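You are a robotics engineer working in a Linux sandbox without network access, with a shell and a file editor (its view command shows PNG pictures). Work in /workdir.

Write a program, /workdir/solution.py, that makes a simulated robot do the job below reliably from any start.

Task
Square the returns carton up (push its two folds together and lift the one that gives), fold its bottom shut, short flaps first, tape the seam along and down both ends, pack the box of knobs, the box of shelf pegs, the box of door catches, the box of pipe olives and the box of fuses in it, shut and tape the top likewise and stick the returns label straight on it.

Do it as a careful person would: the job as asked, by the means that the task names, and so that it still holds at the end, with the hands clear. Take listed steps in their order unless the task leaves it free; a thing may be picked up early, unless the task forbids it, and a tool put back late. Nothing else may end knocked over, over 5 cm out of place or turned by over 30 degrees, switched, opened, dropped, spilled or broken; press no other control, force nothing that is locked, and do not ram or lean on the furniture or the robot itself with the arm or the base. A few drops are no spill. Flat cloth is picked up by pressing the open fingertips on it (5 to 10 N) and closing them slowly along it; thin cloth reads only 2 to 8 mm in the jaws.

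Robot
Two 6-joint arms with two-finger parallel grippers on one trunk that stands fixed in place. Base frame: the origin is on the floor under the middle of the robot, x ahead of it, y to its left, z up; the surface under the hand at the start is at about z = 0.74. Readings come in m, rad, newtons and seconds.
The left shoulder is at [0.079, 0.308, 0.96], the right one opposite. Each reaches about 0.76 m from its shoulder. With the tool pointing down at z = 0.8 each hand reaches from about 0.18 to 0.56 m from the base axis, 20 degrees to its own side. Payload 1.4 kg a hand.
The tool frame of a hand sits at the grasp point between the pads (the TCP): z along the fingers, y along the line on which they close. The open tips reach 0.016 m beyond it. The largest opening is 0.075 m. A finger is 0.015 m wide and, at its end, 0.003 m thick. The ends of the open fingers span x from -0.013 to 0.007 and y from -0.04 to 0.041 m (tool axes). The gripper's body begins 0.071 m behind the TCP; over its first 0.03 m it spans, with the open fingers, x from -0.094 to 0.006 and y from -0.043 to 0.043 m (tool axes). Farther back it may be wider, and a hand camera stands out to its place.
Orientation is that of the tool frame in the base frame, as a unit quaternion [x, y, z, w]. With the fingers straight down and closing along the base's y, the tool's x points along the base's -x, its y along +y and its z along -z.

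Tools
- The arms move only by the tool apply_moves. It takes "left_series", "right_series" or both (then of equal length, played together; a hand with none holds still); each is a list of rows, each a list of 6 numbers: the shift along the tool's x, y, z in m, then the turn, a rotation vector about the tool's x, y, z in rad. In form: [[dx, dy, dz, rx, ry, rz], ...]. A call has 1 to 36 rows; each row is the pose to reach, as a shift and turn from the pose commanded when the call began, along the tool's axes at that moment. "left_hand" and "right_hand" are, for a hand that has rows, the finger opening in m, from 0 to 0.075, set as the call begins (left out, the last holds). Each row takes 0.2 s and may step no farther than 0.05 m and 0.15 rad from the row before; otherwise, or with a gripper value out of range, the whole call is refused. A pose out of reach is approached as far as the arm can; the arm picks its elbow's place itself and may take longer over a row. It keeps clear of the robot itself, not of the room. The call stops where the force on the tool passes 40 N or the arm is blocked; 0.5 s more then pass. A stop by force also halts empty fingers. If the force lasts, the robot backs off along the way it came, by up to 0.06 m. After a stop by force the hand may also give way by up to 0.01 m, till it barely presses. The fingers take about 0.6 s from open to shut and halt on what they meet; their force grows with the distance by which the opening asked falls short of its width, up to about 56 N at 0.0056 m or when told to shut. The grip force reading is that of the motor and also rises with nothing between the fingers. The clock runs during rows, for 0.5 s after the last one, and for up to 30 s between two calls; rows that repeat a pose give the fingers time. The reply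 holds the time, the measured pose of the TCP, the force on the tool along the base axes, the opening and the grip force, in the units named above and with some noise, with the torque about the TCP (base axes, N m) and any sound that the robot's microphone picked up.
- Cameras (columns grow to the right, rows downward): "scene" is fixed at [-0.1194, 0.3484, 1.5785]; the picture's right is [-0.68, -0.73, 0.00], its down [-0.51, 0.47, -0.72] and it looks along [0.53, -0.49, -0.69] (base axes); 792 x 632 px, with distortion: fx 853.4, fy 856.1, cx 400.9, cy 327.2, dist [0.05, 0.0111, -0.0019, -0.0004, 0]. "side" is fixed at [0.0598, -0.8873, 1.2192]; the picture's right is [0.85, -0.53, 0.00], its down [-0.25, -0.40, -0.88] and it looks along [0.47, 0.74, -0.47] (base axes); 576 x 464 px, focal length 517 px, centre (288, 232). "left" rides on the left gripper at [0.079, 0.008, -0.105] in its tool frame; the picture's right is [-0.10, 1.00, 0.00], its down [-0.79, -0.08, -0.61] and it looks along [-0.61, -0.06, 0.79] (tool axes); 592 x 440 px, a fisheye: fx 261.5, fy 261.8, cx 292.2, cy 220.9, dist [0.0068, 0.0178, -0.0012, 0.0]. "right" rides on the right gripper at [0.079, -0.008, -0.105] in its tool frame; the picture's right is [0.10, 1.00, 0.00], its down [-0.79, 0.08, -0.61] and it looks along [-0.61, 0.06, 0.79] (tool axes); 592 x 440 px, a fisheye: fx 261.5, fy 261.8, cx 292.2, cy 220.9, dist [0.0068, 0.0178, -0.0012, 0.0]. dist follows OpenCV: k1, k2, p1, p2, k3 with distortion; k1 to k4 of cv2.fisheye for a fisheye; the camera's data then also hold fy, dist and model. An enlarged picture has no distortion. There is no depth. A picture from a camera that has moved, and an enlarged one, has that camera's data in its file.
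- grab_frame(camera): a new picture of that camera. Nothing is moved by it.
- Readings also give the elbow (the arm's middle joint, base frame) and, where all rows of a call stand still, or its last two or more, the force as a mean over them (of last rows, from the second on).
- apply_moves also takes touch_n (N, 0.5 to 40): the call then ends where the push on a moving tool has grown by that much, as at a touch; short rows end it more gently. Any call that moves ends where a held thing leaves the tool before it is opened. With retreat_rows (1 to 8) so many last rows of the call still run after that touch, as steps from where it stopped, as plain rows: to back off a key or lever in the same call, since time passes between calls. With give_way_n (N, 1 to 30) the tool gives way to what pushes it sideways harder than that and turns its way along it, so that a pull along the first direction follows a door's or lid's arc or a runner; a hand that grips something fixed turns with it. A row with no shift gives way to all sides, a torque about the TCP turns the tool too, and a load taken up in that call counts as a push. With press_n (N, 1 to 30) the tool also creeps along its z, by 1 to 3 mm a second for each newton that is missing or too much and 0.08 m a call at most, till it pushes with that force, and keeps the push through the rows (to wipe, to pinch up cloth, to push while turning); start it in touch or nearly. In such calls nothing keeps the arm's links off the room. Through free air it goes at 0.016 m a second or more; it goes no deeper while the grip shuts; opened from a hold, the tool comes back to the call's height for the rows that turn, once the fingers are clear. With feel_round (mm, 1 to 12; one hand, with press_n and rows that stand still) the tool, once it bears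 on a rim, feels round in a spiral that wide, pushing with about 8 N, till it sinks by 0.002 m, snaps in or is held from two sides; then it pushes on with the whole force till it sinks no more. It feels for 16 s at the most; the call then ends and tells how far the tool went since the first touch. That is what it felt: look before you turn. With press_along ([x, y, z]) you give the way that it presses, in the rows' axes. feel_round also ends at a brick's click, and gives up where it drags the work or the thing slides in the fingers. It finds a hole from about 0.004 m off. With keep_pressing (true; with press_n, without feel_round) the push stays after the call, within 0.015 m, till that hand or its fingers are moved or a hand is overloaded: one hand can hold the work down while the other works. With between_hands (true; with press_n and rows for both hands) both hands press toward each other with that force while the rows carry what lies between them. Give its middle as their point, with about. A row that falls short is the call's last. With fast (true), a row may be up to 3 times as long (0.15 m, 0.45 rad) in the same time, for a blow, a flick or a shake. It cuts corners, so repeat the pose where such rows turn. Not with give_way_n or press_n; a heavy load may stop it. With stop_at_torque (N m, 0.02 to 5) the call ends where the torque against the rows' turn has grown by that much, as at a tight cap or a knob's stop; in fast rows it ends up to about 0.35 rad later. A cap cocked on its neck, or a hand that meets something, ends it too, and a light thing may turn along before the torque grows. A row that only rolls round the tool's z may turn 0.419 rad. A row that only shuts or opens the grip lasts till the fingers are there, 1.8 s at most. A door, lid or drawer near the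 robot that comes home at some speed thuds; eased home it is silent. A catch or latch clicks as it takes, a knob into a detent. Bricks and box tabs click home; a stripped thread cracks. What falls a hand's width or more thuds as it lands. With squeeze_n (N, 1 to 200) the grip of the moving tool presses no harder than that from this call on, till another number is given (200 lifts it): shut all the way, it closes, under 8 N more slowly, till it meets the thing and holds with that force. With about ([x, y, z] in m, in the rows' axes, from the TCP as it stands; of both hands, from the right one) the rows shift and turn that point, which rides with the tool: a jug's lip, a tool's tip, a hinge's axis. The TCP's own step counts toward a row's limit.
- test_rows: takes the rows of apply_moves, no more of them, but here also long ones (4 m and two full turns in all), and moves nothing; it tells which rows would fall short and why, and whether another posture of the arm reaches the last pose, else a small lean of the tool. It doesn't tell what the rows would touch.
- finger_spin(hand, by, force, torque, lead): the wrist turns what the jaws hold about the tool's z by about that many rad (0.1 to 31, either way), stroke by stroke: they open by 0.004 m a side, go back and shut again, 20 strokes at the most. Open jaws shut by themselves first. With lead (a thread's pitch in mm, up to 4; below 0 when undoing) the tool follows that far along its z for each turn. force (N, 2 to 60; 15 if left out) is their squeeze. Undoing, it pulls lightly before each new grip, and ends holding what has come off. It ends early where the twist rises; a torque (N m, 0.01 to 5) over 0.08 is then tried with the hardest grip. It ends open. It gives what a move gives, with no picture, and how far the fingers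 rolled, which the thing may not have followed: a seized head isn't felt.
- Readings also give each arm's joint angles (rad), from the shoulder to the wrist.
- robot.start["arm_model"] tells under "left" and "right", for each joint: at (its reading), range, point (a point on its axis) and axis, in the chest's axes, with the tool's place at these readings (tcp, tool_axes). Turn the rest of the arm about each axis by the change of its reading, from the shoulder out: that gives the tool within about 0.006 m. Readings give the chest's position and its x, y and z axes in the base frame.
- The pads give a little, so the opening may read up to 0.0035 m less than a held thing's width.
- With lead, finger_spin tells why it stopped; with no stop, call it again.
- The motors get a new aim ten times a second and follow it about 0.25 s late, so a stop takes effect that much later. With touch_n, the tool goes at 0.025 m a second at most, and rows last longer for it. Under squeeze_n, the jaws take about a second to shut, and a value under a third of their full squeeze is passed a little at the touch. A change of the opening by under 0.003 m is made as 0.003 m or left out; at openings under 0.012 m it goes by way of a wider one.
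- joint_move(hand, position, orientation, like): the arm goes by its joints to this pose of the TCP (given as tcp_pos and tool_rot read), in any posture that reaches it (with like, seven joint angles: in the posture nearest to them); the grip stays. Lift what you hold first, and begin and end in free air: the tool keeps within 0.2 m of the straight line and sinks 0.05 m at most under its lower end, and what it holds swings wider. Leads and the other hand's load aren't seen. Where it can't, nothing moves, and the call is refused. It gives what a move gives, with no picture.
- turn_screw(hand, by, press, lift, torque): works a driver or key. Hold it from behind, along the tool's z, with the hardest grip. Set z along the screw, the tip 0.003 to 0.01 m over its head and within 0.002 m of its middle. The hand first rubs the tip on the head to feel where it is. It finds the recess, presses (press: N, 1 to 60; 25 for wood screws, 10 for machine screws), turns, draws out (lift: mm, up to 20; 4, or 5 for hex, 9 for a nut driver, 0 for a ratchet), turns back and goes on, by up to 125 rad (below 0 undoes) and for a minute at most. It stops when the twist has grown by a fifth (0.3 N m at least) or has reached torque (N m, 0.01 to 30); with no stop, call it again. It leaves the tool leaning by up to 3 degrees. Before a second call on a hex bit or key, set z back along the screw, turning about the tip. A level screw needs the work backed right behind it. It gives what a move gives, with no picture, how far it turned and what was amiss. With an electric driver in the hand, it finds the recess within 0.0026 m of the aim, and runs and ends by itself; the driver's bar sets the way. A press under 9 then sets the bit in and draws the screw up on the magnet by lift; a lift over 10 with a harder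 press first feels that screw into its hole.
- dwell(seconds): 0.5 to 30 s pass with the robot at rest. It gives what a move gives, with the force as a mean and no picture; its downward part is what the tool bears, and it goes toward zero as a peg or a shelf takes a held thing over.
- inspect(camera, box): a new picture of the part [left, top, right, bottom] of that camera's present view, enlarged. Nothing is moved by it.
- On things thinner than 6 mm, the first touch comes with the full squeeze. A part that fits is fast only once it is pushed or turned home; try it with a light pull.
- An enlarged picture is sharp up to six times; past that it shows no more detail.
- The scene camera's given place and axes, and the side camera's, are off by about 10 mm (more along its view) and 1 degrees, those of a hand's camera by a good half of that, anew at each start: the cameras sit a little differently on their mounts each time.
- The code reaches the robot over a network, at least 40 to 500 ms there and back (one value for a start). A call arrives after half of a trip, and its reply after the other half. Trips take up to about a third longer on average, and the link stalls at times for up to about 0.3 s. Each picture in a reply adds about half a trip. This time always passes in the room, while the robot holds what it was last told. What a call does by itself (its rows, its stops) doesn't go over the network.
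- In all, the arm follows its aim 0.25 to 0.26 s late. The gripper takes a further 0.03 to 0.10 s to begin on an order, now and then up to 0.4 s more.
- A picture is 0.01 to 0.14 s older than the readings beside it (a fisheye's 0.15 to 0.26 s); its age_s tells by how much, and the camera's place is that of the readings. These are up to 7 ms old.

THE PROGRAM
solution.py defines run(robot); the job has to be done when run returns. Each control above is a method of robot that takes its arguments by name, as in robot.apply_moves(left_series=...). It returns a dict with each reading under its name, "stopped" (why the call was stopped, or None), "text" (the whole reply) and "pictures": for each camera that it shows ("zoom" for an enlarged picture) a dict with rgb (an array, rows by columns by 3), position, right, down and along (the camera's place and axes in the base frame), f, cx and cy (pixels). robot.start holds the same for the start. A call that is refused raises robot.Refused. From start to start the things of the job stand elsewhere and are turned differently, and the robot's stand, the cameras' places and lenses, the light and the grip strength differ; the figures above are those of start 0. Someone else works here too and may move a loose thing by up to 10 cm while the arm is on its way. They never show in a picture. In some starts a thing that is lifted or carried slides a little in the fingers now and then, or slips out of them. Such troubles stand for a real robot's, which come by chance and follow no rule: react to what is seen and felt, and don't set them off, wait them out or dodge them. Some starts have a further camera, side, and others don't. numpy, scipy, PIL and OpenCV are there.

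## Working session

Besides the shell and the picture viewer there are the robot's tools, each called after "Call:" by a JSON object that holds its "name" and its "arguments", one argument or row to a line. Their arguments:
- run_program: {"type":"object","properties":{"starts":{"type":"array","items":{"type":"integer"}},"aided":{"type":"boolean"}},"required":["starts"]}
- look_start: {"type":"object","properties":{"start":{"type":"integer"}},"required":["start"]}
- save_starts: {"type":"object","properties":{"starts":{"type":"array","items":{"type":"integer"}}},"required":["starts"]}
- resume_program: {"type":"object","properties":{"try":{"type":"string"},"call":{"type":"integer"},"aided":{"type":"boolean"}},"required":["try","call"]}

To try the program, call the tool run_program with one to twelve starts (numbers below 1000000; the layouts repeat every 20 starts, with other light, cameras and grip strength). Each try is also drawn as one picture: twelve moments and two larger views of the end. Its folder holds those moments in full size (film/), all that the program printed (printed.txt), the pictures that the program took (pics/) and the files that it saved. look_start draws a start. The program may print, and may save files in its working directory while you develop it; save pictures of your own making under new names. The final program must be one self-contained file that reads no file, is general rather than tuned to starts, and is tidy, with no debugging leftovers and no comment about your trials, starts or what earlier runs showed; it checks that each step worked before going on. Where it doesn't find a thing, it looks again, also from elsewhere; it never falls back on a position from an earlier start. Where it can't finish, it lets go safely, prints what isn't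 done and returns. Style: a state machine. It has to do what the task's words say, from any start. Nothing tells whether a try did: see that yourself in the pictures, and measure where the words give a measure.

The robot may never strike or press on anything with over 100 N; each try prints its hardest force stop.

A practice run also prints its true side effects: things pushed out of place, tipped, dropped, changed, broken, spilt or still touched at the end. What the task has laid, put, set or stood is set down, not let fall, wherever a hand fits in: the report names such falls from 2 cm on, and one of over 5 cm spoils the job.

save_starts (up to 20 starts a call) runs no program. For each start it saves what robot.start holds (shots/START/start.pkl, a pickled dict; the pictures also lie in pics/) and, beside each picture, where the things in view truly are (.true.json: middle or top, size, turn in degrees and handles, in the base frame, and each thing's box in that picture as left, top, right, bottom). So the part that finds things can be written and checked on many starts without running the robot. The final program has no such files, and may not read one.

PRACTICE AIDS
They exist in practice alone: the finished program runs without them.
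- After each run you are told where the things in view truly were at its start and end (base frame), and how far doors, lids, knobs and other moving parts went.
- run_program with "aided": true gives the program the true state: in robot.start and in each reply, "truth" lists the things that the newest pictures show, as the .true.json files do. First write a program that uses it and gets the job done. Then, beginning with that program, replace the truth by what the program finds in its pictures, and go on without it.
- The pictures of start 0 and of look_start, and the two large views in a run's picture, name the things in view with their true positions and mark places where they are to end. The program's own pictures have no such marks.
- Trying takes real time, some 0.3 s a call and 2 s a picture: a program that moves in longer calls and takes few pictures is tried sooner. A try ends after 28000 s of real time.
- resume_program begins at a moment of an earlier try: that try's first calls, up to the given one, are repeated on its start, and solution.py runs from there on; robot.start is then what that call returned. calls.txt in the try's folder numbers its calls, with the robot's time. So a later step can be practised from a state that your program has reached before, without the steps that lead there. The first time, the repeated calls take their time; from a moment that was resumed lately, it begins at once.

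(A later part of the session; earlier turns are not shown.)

```bash
cd /workdir && wc -l src/*.py
```

```text
   316 src/a_geom.py
   115 src/b_room.py
   311 src/c_motion.py
   276 src/d_things.py
   260 src/e_sight.py
   210 src/f_eyes.py
   327 src/g_bench.py
   128 src/h_survey.py
   263 src/i_boxes.py
   535 src/j_carton.py
   363 src/k_tape.py
   121 src/l_label.py
   143 src/m_job.py
    84 src/z_dev.py
  3452 total
```

```bash
cd /workdir && cat src/j_carton.py
```

```text
# ----------------------------------------------------------------------------
# Making up the carton: squaring it, standing it on end, folding its flaps and turning it over.
# ----------------------------------------------------------------------------
BOTTOM_SITES = (0.425, 0.47), (-0.15, -0.11), (-50, -48)
TOP_SITES = (0.46, 0.48), (-0.155, -0.145), (-52, -46)
FOLD_PUSH, HARD_PUSH, CLASP = 13, 27, 8.5
END = LENGTH / 2 + BOARD


def standing_carton(site):
    """The open tube on its flaps, at a place on the table."""
    return Carton(site).grounded()


def open_carton(site):
    """The carton with its bottom shut, at a place on the table."""
    return Carton(site).folded(range(4), SHUT).upended().placed(site).grounded()


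def hull(T):
    """One block round a carton with its flaps straight."""
    return block(T, LENGTH + 0.03, WIDTH + 0.01, 2 * (HINGE[1] + FLAP))


def fold_fingers(carton, angle, shift, left_lean, left_out, right_out, place, force=0.0, steep=None, off=0.0):
    """Both closed hands at the folds of a lying carton whose corners stand at some angles (degrees).
    Gives for each hand its poses and its push."""
    u = heading(yaw_of(axis(carton.T, 0)))
    v = np.cross(Z, u)
    foot = origin(carton.wall(3)) * (1, 1, 0) + (TABLE + BOARD) * Z + times(shift, u) + times(place, v)
    left_fold = foot - LENGTH / 2 * u
    right_fold = foot + LENGTH / 2 * u + WIDTH * (times(np.cos(rad(angle)), u) + times(np.sin(rad(angle)), Z))

    def leaning(lean, out):
        return axes(times(np.sin(rad(lean)), u) + times(out, v) - times(np.cos(rad(lean)), Z), x=-v)

    R = leaning(np.interp(angle, (2, 20, 45, 90, 120), (0, 7, 15, 32, 38)), right_out)
    deep = np.interp(angle, (2, 14, 45, 100), (0.007, 0.012, 0.02, 0.028))
    right = tip_at(right_fold - times(0.003 + 0.2 * deep + off, R[..., 1]) + times(deep, R[..., 2]), R)
    R = leaning(left_lean + (45 - left_lean) * np.interp(angle, (14, 100), (0, 1)), left_out)
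    left = tip_at(left_fold - times(0.004 + off, u) + times(np.interp(angle, (45, 75), (0, 0.016)), Z), R)
    down = rad(np.interp(angle, (0, 60, 105), (0, 24.6, 69)) if steep is None else steep)
    push = times(force, -times(np.cos(down), u) - times(np.sin(down), Z))
    stay = (times(np.minimum(-dot(push, u) * np.interp(angle, (20, 45), (0.8, 1)), 17), u)
            - times(np.interp(angle, (24, 60), (14, 0)) * np.minimum(np.divide(force, 8), 1), Z))
    return {"left": (left, stay), "right": (right, push)}


def flap_pinch(slant, face, place, back=0.0):
    """The tool on a flap's edge, in the flap's frame: slanted in its plane, at a place along it."""
    z = vec(np.sin(slant), 0, -np.cos(slant))
    return pose(vec(place, 0, FLAP - 0.012) - times(back, z), axes(z, y=times(face, Y)))


def flap_pinches(side, slants):
    half = (WIDTH, LENGTH)[side % 2] / 2 - 0.02
    slant, face, share = choices(rad(slants), (1, -1), (0, -0.5, 0.5, 1))
    place = np.where(share == 1, -np.sign(slant), share) * half
    return flap_pinch(slant, face, place), (0.002 * np.abs(slant) + 0.03 * np.abs(place))[:, 0]


def apart(carton, side):
    """A carton's blocks but for one upper flap, and that flap."""
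    blocks = carton.blocks()
    flap = blocks.pop(3 * side + 1)
    return blocks, [flap]


def flap_tips(carton, side, angles):
    """Where a fingertip bears on the outside of a flap."""
    return at(carton.flap(side, rad(angles)), (0, -0.004, 0.066))


def wall_finger(hand, R, half, lines, force=0.0, off=0.0):
    """A closed hand on its side of a carton that reaches some way along some lines: its poses and its push."""
    out = -SIDE[hand] * axis(lines, 0)
    return tip_at(origin(lines) + out * (half - 0.001 + off), R), force * (0.06 * Z - out)


class Folding(Boxing):
    def choose_site(self, ideal, behind):
        """A place for the carton near the ideal ones (a table of x, y and heading), with some room behind."""
        (front, _), _ = self.table
        xs, ys, yaws = ideal
        x, y, yaw = choices(xs[0] + np.arange(-0.03, 0.1, 0.005), ys[0] + np.arange(-0.07, 0.07, 0.005), np.arange(-66, -40, 2))
        sites = lying(x, y, TABLE, rad(yaw))
        foot = at(sites, vec(*choices((-1, 1), (-1, 1)), 0)[:, 0] * (LENGTH / 2, WIDTH / 2, 0))
        swing = at(sites, ground((-0.13, 0.13), (-0.1, behind), 0.05, 0.02).reshape(-1, 3))
        fixed = off_blocks(swing, self.blocks((*FIXTURES, "carton", *BOXES))).min(1)
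        cost = (np.abs(x - xs[0]) + 0.7 * np.abs(y - np.interp(x, xs, ys)) + 0.002 * np.abs(yaw - np.interp(x, xs, yaws)))[:, 0]
        cost += 5 * np.maximum(front - 0.03 - foot[..., 0].min(1), 0) + 5 * np.maximum(0.015 - fixed, 0)
        site = sites[np.argmin(cost), 0]
        note("site", origin(site).round(3), deg(yaw_of(axis(site, 0))).round(), cost.min().round(3))  # DEV
        return site

    def keep_out(self):
        """Where no box may lie while the carton is squared, stood up and turned over."""
        wall = level(self.carton.wall(3) @ pose(R=rot(X, -SHUT)), TABLE)
        way = between(wall @ pose((0.03, 0.03, 0)), self.bottom_site, np.linspace(0.3, 1, 4))
        return [block(wall @ pose((-LENGTH / 2 - 0.02, 0, 0)), 0.05, 0.07, 0.2), *(block(T, 0.26, 0.19, 0.2) for T in way),
                block(wall @ pose((LENGTH / 2 + WIDTH + 0.03, -0.05, 0)), 0.1, 0.25, 0.2),
                block(self.bottom_site @ pose((0, 0.02, 0)), 0.28, 0.25, 0.2), block(self.top_site, 0.29, 0.23, 0.2),
                block(self.bottom_site @ pose((0.15, 0, 0)), 0.2, 0.2, 0.2)]

    def plan_squaring(self):
        """How far the carton is shifted, how far off the folds the fingers come down, how they lean and where they bear."""
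        carton, others = self.carton, self.blocks((*FIXTURES, "carton"))
        u = axis(carton.T, 0)
        shifts = np.arange(0, 0.13, 0.02)
        bent = Carton(carton.T, rad(140))
        bent = bent.placed(shifted(bent.T, origin(carton.wall(3)) - origin(bent.wall(3))))
        P = np.concatenate([at(T, vec(*choices(*[np.linspace(-1, 1, 9)] * 2), 0)[:, 0, [0, 2, 1]] * half)
                            for T, half in bent.blocks()[6:9]])
        room = off_blocks(P + times(shifts, u)[:, None], others).min(1)
        shift = shifts[np.argmax(np.minimum(room, 0.02) - 0.01 * np.abs(shifts - 0.02))]
        left_lean, left_out, right_out, place, off = choices((15, 23, 31, 39), (0.1, 0.3, 0.5), (0.1, 0.25, 0.4, 0.55),
                                                             (0, -0.025, 0.025), (0.014, 0.007))
        angle = np.array([2, 21, 45, 70, 105, 137])
        fingers = fold_fingers(carton, angle, shift * np.interp(angle, (70, 105), (0, 1)), left_lean, left_out, right_out,
                               place, vec(FOLD_PUSH, HARD_PUSH - 2, 7, 5.5, 5.5, 6))
        before = fold_fingers(carton, angle[:1], 0, left_lean, left_out, right_out, place, off=off)
        scores = []
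        for hand, (poses, push) in fingers.items():
            count = len(angle) - (hand == "left")
            poses, push = chained(raised(before[hand][0], 0.04), poses[:, :count]), np.insert(push[:count], 0, 0, 0)
            scores.append(self.rate(hand, poses, but=("table", "carton"), gripped=self.room["table"],
                                    wrench=np.hstack([push, 0 * push])))
        cost = 0.0004 * (left_lean - 15) + 0.004 * (left_out + right_out) + 0.08 * np.abs(place) - 0.3 * off
        k = best(np.minimum(np.min(scores, 0), 0.012) - cost[:, 0] + self.whim(len(cost)) + 0.008, "square the carton")
        note("  squaring", shift, off[k], left_lean[k], left_out[k], right_out[k], place[k], scores[0][k].round(3), scores[1][k].round(3))  # DEV
        return shift, off[k, 0], [v[k, 0] for v in (left_lean, left_out, right_out, place)]

    def open_out(self):
        """Pushes the flat carton's folds together, lifts the right one, and bends the corners well past square."""
        shift, off, style = self.plan_squaring()

        def fingers(angle, force=0.0, hands=HANDS, **more):
            angle = np.atleast_1d(angle).astype(float)
            moved = shift * (1 if "steep" in more else np.interp(angle, (max(start, 70), 105), (0, 1)))
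            found = fold_fingers(carton, angle, moved, *style, force, **more)
            return {hand: Path(*found[hand]) for hand in hands}

        def follow(angles):
            self.move(fingers(angles, np.minimum(FOLD_PUSH, 5 / np.sin(rad(np.minimum(angles, 65))))), speed=0.05, turn=0.4)
            for hand in HANDS:
                if norm(self.off_course(hand)) > 0.06:
                    raise Trouble(f"the {hand} finger has lost its fold")

        def span():
            return norm(at(self.arms["left"].now, TIP) - at(self.arms["right"].now, TIP))

        carton = self.carton
        start = max(deg(carton.corner), 2)
        self.travel({hand: raised(path.poses[0], 0.05) for hand, path in fingers(start, off=off).items()}, dict.fromkeys(HANDS, 0))
        self.confirm_carton()
        carton = self.carton
        self.move({hand: raised(path.poses, vec(0.03, 0.005)) for hand, path in fingers(start, off=off).items()})
        self.settle(*HANDS)
        if max(self.off_course(hand)[2] for hand in HANDS) > 0.012:
            raise Trouble("a finger doesn't get down beside its fold")
        self.move({hand: raised(path.poses, -0.002) for hand, path in fingers(start, off=0.7 * off).items()}, speed=0.05)
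        self.move(fingers(start, 3), speed=0.05)
        flat = span()
        for most in (HARD_PUSH, HARD_PUSH + 3, HARD_PUSH + 6) if start < 10 else ():
            follow(np.linspace(2, 12, 5))
            self.move(fingers(vec(15, 18, 21, 24, 27), vec(18, most - 4, most, most - 5, 12)), speed=0.15, brief=True)
            follow(np.linspace(30, 42, 5))
            note("  span", round(flat, 4), round(span(), 4))  # DEV
            if span() < flat - 0.008:
                break
        else:
            if start < 10:
                raise Trouble("neither fold gives")
        u = axis(carton.T, 0)
        self.eyes.expect(self.lying_tube(shifted(carton.wall(3), shift * u), rad(85)), carton_doubt(0.012, 0.06, 0.08))
        follow(np.linspace(max(start, 45 * (start < 10)), 105, 20))
        left = self.arms["left"].now
        self.move({"left": chained(shifted(left, 0.02 * (Z - u)), shifted(left, 0.14 * Z - 0.1 * u))})
        most = 137 + 2 * min(self.tries[self.state], 3)
        self.move(fingers(np.arange(105, most + 1, 2), 6, ["right"], steep=75), speed=0.05, hold=10)
        angles = np.arange(most, 84, -4)
        self.move(fingers(angles, np.interp(angles, (90, most), (0, 6)), ["right"], steep=75), speed=0.06)
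        self.move({"right": shifted(self.arms["right"].goal, 0.05 * Z + 0.03 * u)})

    def lying_tube(self, wall, corner):
        tube = Carton(self.carton.T, corner)
        return tube.placed(shifted(tube.T, origin(wall) - origin(tube.wall(3))))

    def shapes(self):
        carton = self.carton
        bends = (2, 16, 32, 50, 68, 85, 102) if self.state <= State.STAND and not self.on_end() else ()
        rolls = (0, 1, 2, -1) if self.state is State.TURN else (0, 1) if State.STAND <= self.state < State.BOTTOM_TAPE else ()
        return [carton, *(self.lying_tube(carton.wall(3), rad(bend)) for bend in bends),
                *(carton.placed(level(carton.T, TABLE) @ pose(R=rot(X, k * SHUT))).grounded() for k in rolls)]

    def square(self):
        if self.carton.corner < rad(78):
            self.open_out()
            self.stand_back()
            self.watch(sure=0.8)
        if self.carton.corner < rad(78):
            raise Trouble("the carton isn't square")

    def tipping(self, tilt, low, high):
        """The lying tube's poses as it is tipped onto its far end by some angles (degrees) and carried to the site."""
        edge = vec(0, -WIDTH / 2 - BOARD, -HINGE[1] - FLAP)
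        start = lying(*at(self.carton.T, edge)[:2], TABLE, yaw_of(axis(self.carton.T, 0)))
        s = np.clip((tilt - low) / (high - low), 0, 1)
        foot = raised(between(start, self.site @ pose(edge * Y), s), np.interp(s, (0, 0.2, 0.8, 1), (0, 0.015, 0.015, 0)))
        return foot @ pose(R=rot(X, rad(90 - tilt))) @ pose(-edge)

    def standing(self, grip, tilt, low, high):
        """The tool's poses on the uppermost flap as the tube is tipped. It turns only from low to high."""
        flap = inv(self.carton.T) @ self.carton.flap(1, self.carton.flaps[1, 1])
        turned, placed = (self.tipping(t, low, high) @ flap @ grip for t in (np.clip(tilt, low, high), tilt))
        return pose(origin(placed), turned[..., :3, :3])

    def plan_standing(self):
        grips, cost = flap_pinches(1, np.arange(-60, 61, 10))
        plans = []
        for hand, low, high in [(hand, low, high) for hand in HANDS for low in (15, 28, 38) for high in (70, 80)]:
            room = 1
            for tilt in (0, low, (low + high) / 2, high, 90):
                poses = self.standing(grips, np.array([tilt], float), low, high)
                solid, flap = apart(self.carton.placed(self.tipping(tilt, low, high)), 1)
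                poses = chained(backed(poses, 0.04), poses) if tilt in (0, 90) else poses
                room = np.minimum(room, self.rate(hand, poses, 0.04, ["carton"], solid, gripped=flap))
            score = np.minimum(room, 0.015) - 1.5 * cost + 0.0001 * (high - low) - 0.005 * (low > 30) + self.whim(len(cost))
            plans.append((score.max(), hand, grips[np.argmax(score), 0], low, high))
        return plans[best(np.array([plan[0] for plan in plans]) + 0.006, "stand the carton up")][1:]

    def stand(self):
        """Stands the tube on its top flaps, by its uppermost bottom flap. That is pinched for the middle part
        of the way; before and after, it lies loosely between the fingers."""
        hand, grip, low, high = self.plan_standing()
        note("  stand", hand, low, high, origin(grip).round(3), axis(grip, 2).round(2))  # DEV

        def poses(*tilts):
            return self.standing(grip, np.hstack(tilts).astype(float), low, high)

        tilts = np.linspace(0, 90, 7)
        self.approach(hand, chained(backed(poses(0), 0.045), poses(tilts)), 0.06,
                      sweep=[hull(T) for T in self.tipping(tilts, low, high)])
        self.confirm_carton()
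        self.move({hand: chained(backed(poses(0), 0.03), poses(0))}, speed=0.08)
        self.move({hand: poses(3)}, speed=0.03, grip={hand: 0.022 if low < 30 else 0.03})
        self.move({hand: poses(np.linspace(3, low, 6))}, speed=0.06, grip={hand: 0}, squeeze_n=10)
        self.pinch(hand)
        self.arms[hand].take(CARTON_WEIGHT, at(inv(poses(low)[0]), origin(self.tipping(low, low, high))))
        self.move({hand: poses(np.linspace(low, high, 11)[1:-1])}, turn=0.5)
        self.arms[hand].let_go()
        self.move({hand: poses(high)}, speed=0.04)
        self.move({hand: poses(np.linspace(high, 90, 6))}, speed=0.06, grip={hand: 0.024})
        self.move({hand: backed(poses(90), 0.045)}, speed=0.06, grip={hand: 0.06})
        upright = Carton(self.tipping(90, low, high), self.carton.corner)
< truncated lines 258-286 >
..."  pinch", why, side, plan[1], round(plan[0], 4), origin(plan[2]).round(3), axis(plan[2], 2).round(2))  # DEV
        return plan

    def take_flap(self, hand, side, grip, later, sweep=()):
        """Pinches a flap, with the other arm clear of the poses that are to follow."""
        def pinching():
            return self.carton.flap(side, self.carton.flaps[1, side]) @ grip

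        self.approach(hand, chained(backed(pinching(), 0.045), later), 0.05, sweep=sweep)
        self.confirm_carton()
        self.move({hand: chained(backed(pinching(), 0.03), pinching())}, speed=0.08)
        self.pinch(hand)

    def set_at(self, site):
        """The carton as it would stand at a place on the table."""
        return self.carton.placed(raised(site, origin(self.carton.T)[2] - TABLE))

    def draw_to(self, goal):
        """Draws the carton to where it is to stand: by a long flap or, if it is shut, between two fingertips."""
        def on_way(share):
            return self.carton.placed(between(self.carton.T, goal.T, share))

        if self.least(LONG) > 70:
            return self.slide(goal)
        plans = [(*self.plan_pinch(side, [self.carton, on_way(0.5), goal], "centre"), side) for side in LONG]
        _, hand, grip, side = plans[best(np.array([plan[0] for plan in plans]), "draw the carton into place")]
        self.take_flap(hand, side, grip, goal.flap(side, self.carton.flaps[1, side]) @ grip, goal.blocks())
        way = np.array([on_way(share).flap(side, self.carton.flaps[1, side]) @ grip for share in np.linspace(0, 1, 6)])
        self.move({hand: way}, speed=0.06, turn=0.4, hold=1)
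        self.move({hand: backed(way[-1], 0.045)}, speed=0.06, grip={hand: 0.05})
        self.eyes.expect(on_way(1), carton_doubt(0.01, 0.06, 0.04, {side: 0.1}))
        self.watch()

    def overhang(self, carton):
        return self.table[0][0] - corners(carton.blocks()[::3])[:, 0].min()

    def draw_off(self, name):
        """Draws the carton away from a box, if that lets a hand get at the box."""
        goals = [self.carton.placed(T) for T in shifted(self.carton.T, 0.045 * heading(rad(np.arange(0, 360, 30))))]
        score = [min(off_blocks(spread(goal.blocks()[::3]), self.blocks((*FIXTURES, "carton"))).min(), 0.04 - self.overhang(goal),
                     max(self.reach_of(hand, name, self.things[name].T[None], ANY_LEAN, but=["carton"], solid=goal.blocks())[0]
                         for hand in HANDS)) for goal in goals]
        if max(score) > 0.004:
            self.draw_to(goals[int(np.argmax(score))])

    def centre(self):
        """Draws the carton to the site, unless it is there."""
        for _ in range(3):
            goal = self.set_at(self.site)
            distance, angle = gap(self.carton.T, goal.T)
            if (max(distance, 0.15 * angle) < (0.016 if self.tries[self.state] else 0.028)
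                    and self.overhang(self.carton) < max(0.035, self.overhang(goal) + 0.01)):
                return
            self.draw_to(goal)

    def crease(self, side):
        """Pinches a flap and turns it in, so that its crease gives."""
        start = self.carton.flaps[1, side]
        for angle in rad([[45], [58, 45]][side % 2]):
            score, hand, grip = self.plan_pinch(side, [self.carton.folded([side], a) for a in np.linspace(start, angle, 3)], "crease")
            if score > 0.004:
                break
        best(np.array([score]), "fold a flap")
        rest, (down, twist) = 0.43 * angle, [(4, 0.3), (5, 0.45)][side % 2]
        self.take_flap(hand, side, grip, self.carton.flap(side, np.linspace(start, angle, 3)) @ grip)
        hinge = axis(self.carton.hinge(side), 0)
        poses = self.carton.flap(side, np.linspace(self.carton.flaps[1, side], angle, 12)[1:]) @ grip
        self.move({hand: Path(poses, -down * Z, NOWHERE, -twist * hinge)}, speed=0.05, turn=0.45, hold=3)
        loose = self.carton.flap(side, rest) @ grip
        self.move({hand: loose}, speed=0.06, grip={hand: 0.05})
        self.move({hand: backed(loose, 0.045)})
        self.eyes.expect(self.carton.folded([side], rest), carton_doubt(0.008, 0.06, 0.05, {side: 0.15}))
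        self.watch()

    def plan_push(self, sides, angles):
        """For each hand, the tool axes with which its fingertip can push its flap through some angles."""
        carton, found = self.carton, {}
        R = aimed(*choices(rad(np.arange(-180, 180, 20)), rad(np.arange(10, 61, 10)), rad(np.arange(-180, 180, 30))))
        for hand, side in sides.items():
            poses = tip_at(flap_tips(carton, side, angles), R)
            room = self.rate(hand, backed(poses[:, :1], 0.05))
            for i, angle in enumerate(angles):
                bent = carton.folded(sides.values(), rad(angle + 8)).blocks()
                room = np.minimum(room, self.rate(hand, poses[:, i:i + 1], but=["carton"], touched=bent + self.load()))
            score = np.minimum(room, 0.015) + 0.004 * np.minimum(R[:, 0, :, 2] @ axis(carton.wall(side), 1), 0.5) + self.whim(len(R))
            keep = np.argsort(-score)[:200:2]
            arm = self.arms[hand]
            found[hand] = R[keep, 0], score[keep], arm.balls(arm.linkage.inverse(poses[keep])[0], 0)
        (left, left_score, (P, radii)), (right, right_score, (others, _)) = found["left"], found["right"]
        wide = radii + 0.018 * (np.arange(len(radii)) < BODY.start)
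        room = np.array([np.minimum(off_balls(own, wide, others, radii), off_balls(own, radii, others, wide)).min(-1) for own in P])
        score = np.minimum(np.minimum.outer(left_score, right_score), room - 0.006) + 0.2 * np.add.outer(left_score, right_score)
        i, j = np.unravel_index(np.argmax(score), score.shape)
        return score[i, j], {"left": left[i], "right": right[j]}

    def push_pair(self, pair, most, rest):
        """Pushes two opposite flaps in together, to some angle (degrees), and lets them spring back."""
        start = deg(min(self.carton.flaps[1, side] for side in pair)) - 12
        sides = dict(zip(HANDS, sorted(pair, key=lambda side: -origin(self.carton.wall(side))[1])))
        score, R = self.plan_push(sides, np.linspace(start, min(most, 135), 4))
        best(np.array([score + 0.008]), "push two flaps in")

        def fingers(angles, forces=(0.0, 0.0)):
            return {hand: Path(tip_at(flap_tips(self.carton, side, row), R[hand]),
                               times(force, axis(self.carton.flap(side, rad(row)), 1)))
                    for (hand, side), row, force in zip(sides.items(), angles * np.ones((2, 1)), forces)}

        def reached():
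            _, y, z = np.transpose([at(inv(self.carton.hinge(side)) @ self.arms[hand].now, TIP) for hand, side in sides.items()])
            note("    tips", (deg(np.arctan2(y, z)) + 3.5).round(), np.hypot(y, z).round(3))  # DEV
            return deg(np.arctan2(y, z)) + 3.5

        self.travel({hand: backed(path.poses[0], 0.045) for hand, path in fingers(vec(start)).items()}, dict.fromkeys(HANDS, 0))
        self.confirm_carton()
        self.move(fingers(vec(start)))
        aim, angle, forces = start, np.full(2, start), np.full(2, 4.0)
        with contextlib.suppress(Blocked):
            for _ in range(12):
                before, angle = angle, reached()
                stalled = (aim == most) & (angle < before + 2) & ((angle > most - 10) | (forces > 7))
                if np.all((angle > most - 4) | stalled):
                    break
                forces = np.clip(forces + 10 * rad(aim - angle - 4), 2, 10)
                angles = np.linspace(min(max(angle.min(), aim - 10), most), min(most, angle.min() + 30), 7)[1:]
                self.move(fingers(angles, forces), speed=0.09)
                aim = angles[-1]
            self.move(fingers(np.minimum(aim, angle + 8)[:, None], forces), hold=6)
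        back = np.linspace(reached(), rest - 25, 12).T
        self.move(fingers(back, np.interp(back, (rest, most), (0, 2))))
        self.eyes.expect(self.carton.folded(pair, rad(rest)), carton_doubt(0.008, 0.06, 0.05, dict.fromkeys(pair, 0.1)))
        self.retreat(HANDS)
        self.stand_back()
        self.watch()

    def least(self, pair):
        return deg(min(self.carton.flaps[1, side] for side in pair))

    def fold_short(self):
        """Folds the short flaps so far past shut that they stay level."""
        self.centre()
        for side in SHORT:
            if self.least([side]) < 12:
                self.crease(side)
        for most in (149, 160):
            if self.least(SHORT) < 84:
                self.push_pair(SHORT, most, 0.59 * most)
        if self.least(SHORT) < 80:
            raise Trouble("the short flaps don't stay down")

    def fold_long(self):
        """Folds the long flaps so far that one hand can hold both down."""
        self.centre()
        for side in LONG:
            if self.least([side]) < 12:
                self.crease(side)
        if self.least(LONG) < 44:
            self.push_pair(LONG, 92, 52)
        if self.least(LONG) < 40:
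            raise Trouble("the long flaps don't stay folded")

    def plan_clasp(self, lines, half=END):
        """How well two fingertips can press on opposite walls of the carton along some lines, and a function that
        gives each hand's poses and push for that. A tip is to touch with one corner only: an edge creeps as the wall turns."""
        R = aimed(*choices(rad(np.arange(-180, 180, 15)), rad(np.arange(20, 81, 10)), rad(np.arange(-180, 180, 30))))
        chosen, scores = {}, []
        for hand, arm in self.arms.items():
            room, strain = self.rate(hand, wall_finger(hand, R, half, lines[[0, -1]], off=0.03)[0], but=["carton"]), 0.7
            for line in lines[:, None]:
                poses, push = wall_finger(hand, R, half, line, CLASP)
                wrench, walls = np.hstack([push, 0 * push]), [block(line[0], 2 * half - BOARD, 0.3, 0.3)]
                room = np.minimum(room, self.rate(hand, poses, but=["carton"], touched=walls, wrench=wrench))
                strain = np.maximum(strain, arm.strain(poses, arm.bearing(poses, wrench)[1])[:, 0])
            x, y, z = np.abs(axis(lines[0], 0) @ R[:, 0]).T
            score = np.minimum(room, 0.012) + 0.01 * z + 0.03 * np.minimum(np.minimum(x, y), 0.3) - 0.02 * strain + self.whim(len(R))
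            k = int(np.argmax(np.where(room > 0, score, -1)))
            chosen[hand] = R[k, 0]
            scores.append(room[k])
            note("  clasp", hand, room[k].round(3), strain[k].round(2), R[k, 0, :, 2].round(2), x[k].round(2), y[k].round(2))  # DEV
        return min(scores), lambda hand, *how: wall_finger(hand, chosen[hand], half, *how)

    def clasp(self, fingers, line):
        """Presses a fingertip on either side of the carton, where a line in its frame comes out.
        If one of them slides off its spot under the load, it is set on again with a lead."""
        self.travel({hand: fingers(hand, self.carton.T @ line, 0, 0.03)[0] for hand in HANDS}, dict.fromkeys(HANDS, 0))
        self.confirm_carton()
        line = self.carton.T @ line
        self.carry(fingers, line, 0, 0.01, speed=0.1)
        self.settle(*HANDS)
        for last in (False, False, True):
            self.carry(fingers, line, 0)
            self.carry(fingers, line)
            misses = [along(line, (0, 1, 1) * along(inv(line), at(arm.now, TIP) - at(arm.goal, TIP))) for arm in self.arms.values()]
            note("  clasp misses", (1000 * np.array(misses)).round(1).tolist())  # DEV
            if last or np.max(np.abs(misses) * (0.6, 0.6, 1)) < 0.004:
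                return
            self.carry(fingers, line, 0, 0.008, speed=0.08)
            for arm, miss in zip(self.arms.values(), misses):
                arm.trim = arm.trim - arm.linkage.step(arm.meant, np.append(np.clip(miss, -0.008, 0.008), NOWHERE))
            self.carry(fingers, line, 0, 0.006)

    def carry(self, fingers, lines, force=CLASP, off=0.0, speed=0.05, hold=0):
        self.move({hand: Path(*fingers(hand, lines.reshape(-1, 4, 4), force, off)) for hand in HANDS}, speed, hold=hold)

    def unclasp(self, fingers, line, carton):
        self.carry(fingers, line, 0, 0.03, speed=0.06)
        self.eyes.expect(carton, carton_doubt(0.012, 0.06, 0.01, dict.fromkeys(range(4), 0.07)))
        self.stand_back()
        self.watch()

    def slide(self, goal):
        """Slides the shut carton over the table, held by its ends or by its long walls."""
        way = between(self.carton.T, goal.T, np.linspace(0, 1, 7))
        plans = [(*self.plan_clasp(way[::3] @ line, half), line)
                 for line, half in ((pose(), END), (pose(R=rot(Z, -SHUT)), WIDTH / 2 + BOARD))]
        _, fingers, line = plans[best(np.array([plan[0] for plan in plans]), "slide the carton into place")]
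        self.clasp(fingers, line)
        self.carry(fingers, way @ line, hold=2)
        self.unclasp(fingers, goal.T @ line, goal)

    def turn_over(self):
        """Lifts the carton between two fingertips that lie toward its open end, so that it swings round,
        carries it to the site and rolls it down onto its taped bottom. While it stands on its flaps,
        the fingertips lie a little to one side, so that it tips."""
        def lifting():
            start = self.carton.T @ pivot
            height = origin(start)[2]
            return level(start, height) @ pose(vec(0, way * vec(0, 0.015, 0.035, 0.05), vec(0, 0.37, 0.66, 1) * (TABLE + radius + 0.026 - height)))

        way = -1 if axis(self.carton.T, 2) @ axis(self.top_site, 1) > 0.5 else 1
        aside, up = 0.024 * (axis(self.carton.T, 2)[2] < -0.5), 0.04
        pivot, edge = pose((0, way * aside, up)), WIDTH / 2 + BOARD / 2
        radius, last = math.hypot(edge + aside, LID + up), math.atan2(edge + aside, LID + up)
        arc, radii = last * vec(-0.2, 0, 0.25, 0.5, 0.75, 1), radius + vec(0.024, 0.01, -0.003, -0.006, -0.006, -0.005)
        for farther in (0.015, 0, 0.03):
            down = self.top_site @ pose(vec(0, way * (radii * np.sin(arc) - edge) + farther * (way > 0), radii * np.cos(arc)))
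            down = chained(down, self.top_site @ pose((0, way * aside, LID + up - 0.004)))
            score, fingers = self.plan_clasp(chained(lifting()[[0, -1]], down[[0, 3, -2, -1]]))
            if score > 0.003:
                break
        best(np.array([score]), "turn the carton over")
        self.clasp(fingers, pivot)
        self.carry(fingers, lifting()[1:], speed=0.04, hold=4)
        self.hanging()  # DEV
        self.carry(fingers, between(lifting()[-1], down[0], vec(0.5, 1)), speed=0.06)
        self.hanging()  # DEV
        self.carry(fingers, down[1:], speed=0.045)
        self.unclasp(fingers, down[-1], self.carton.placed(self.top_site).grounded())

    def hanging(self):  # DEV
        os.makedirs("see", exist_ok=True); cv2.imwrite(f"see/{self.calls():04d}_hang.jpg", self.robot.grab_frame(camera="scene")["pictures"]["scene"]["rgb"][:, :, ::-1])  # DEV
```

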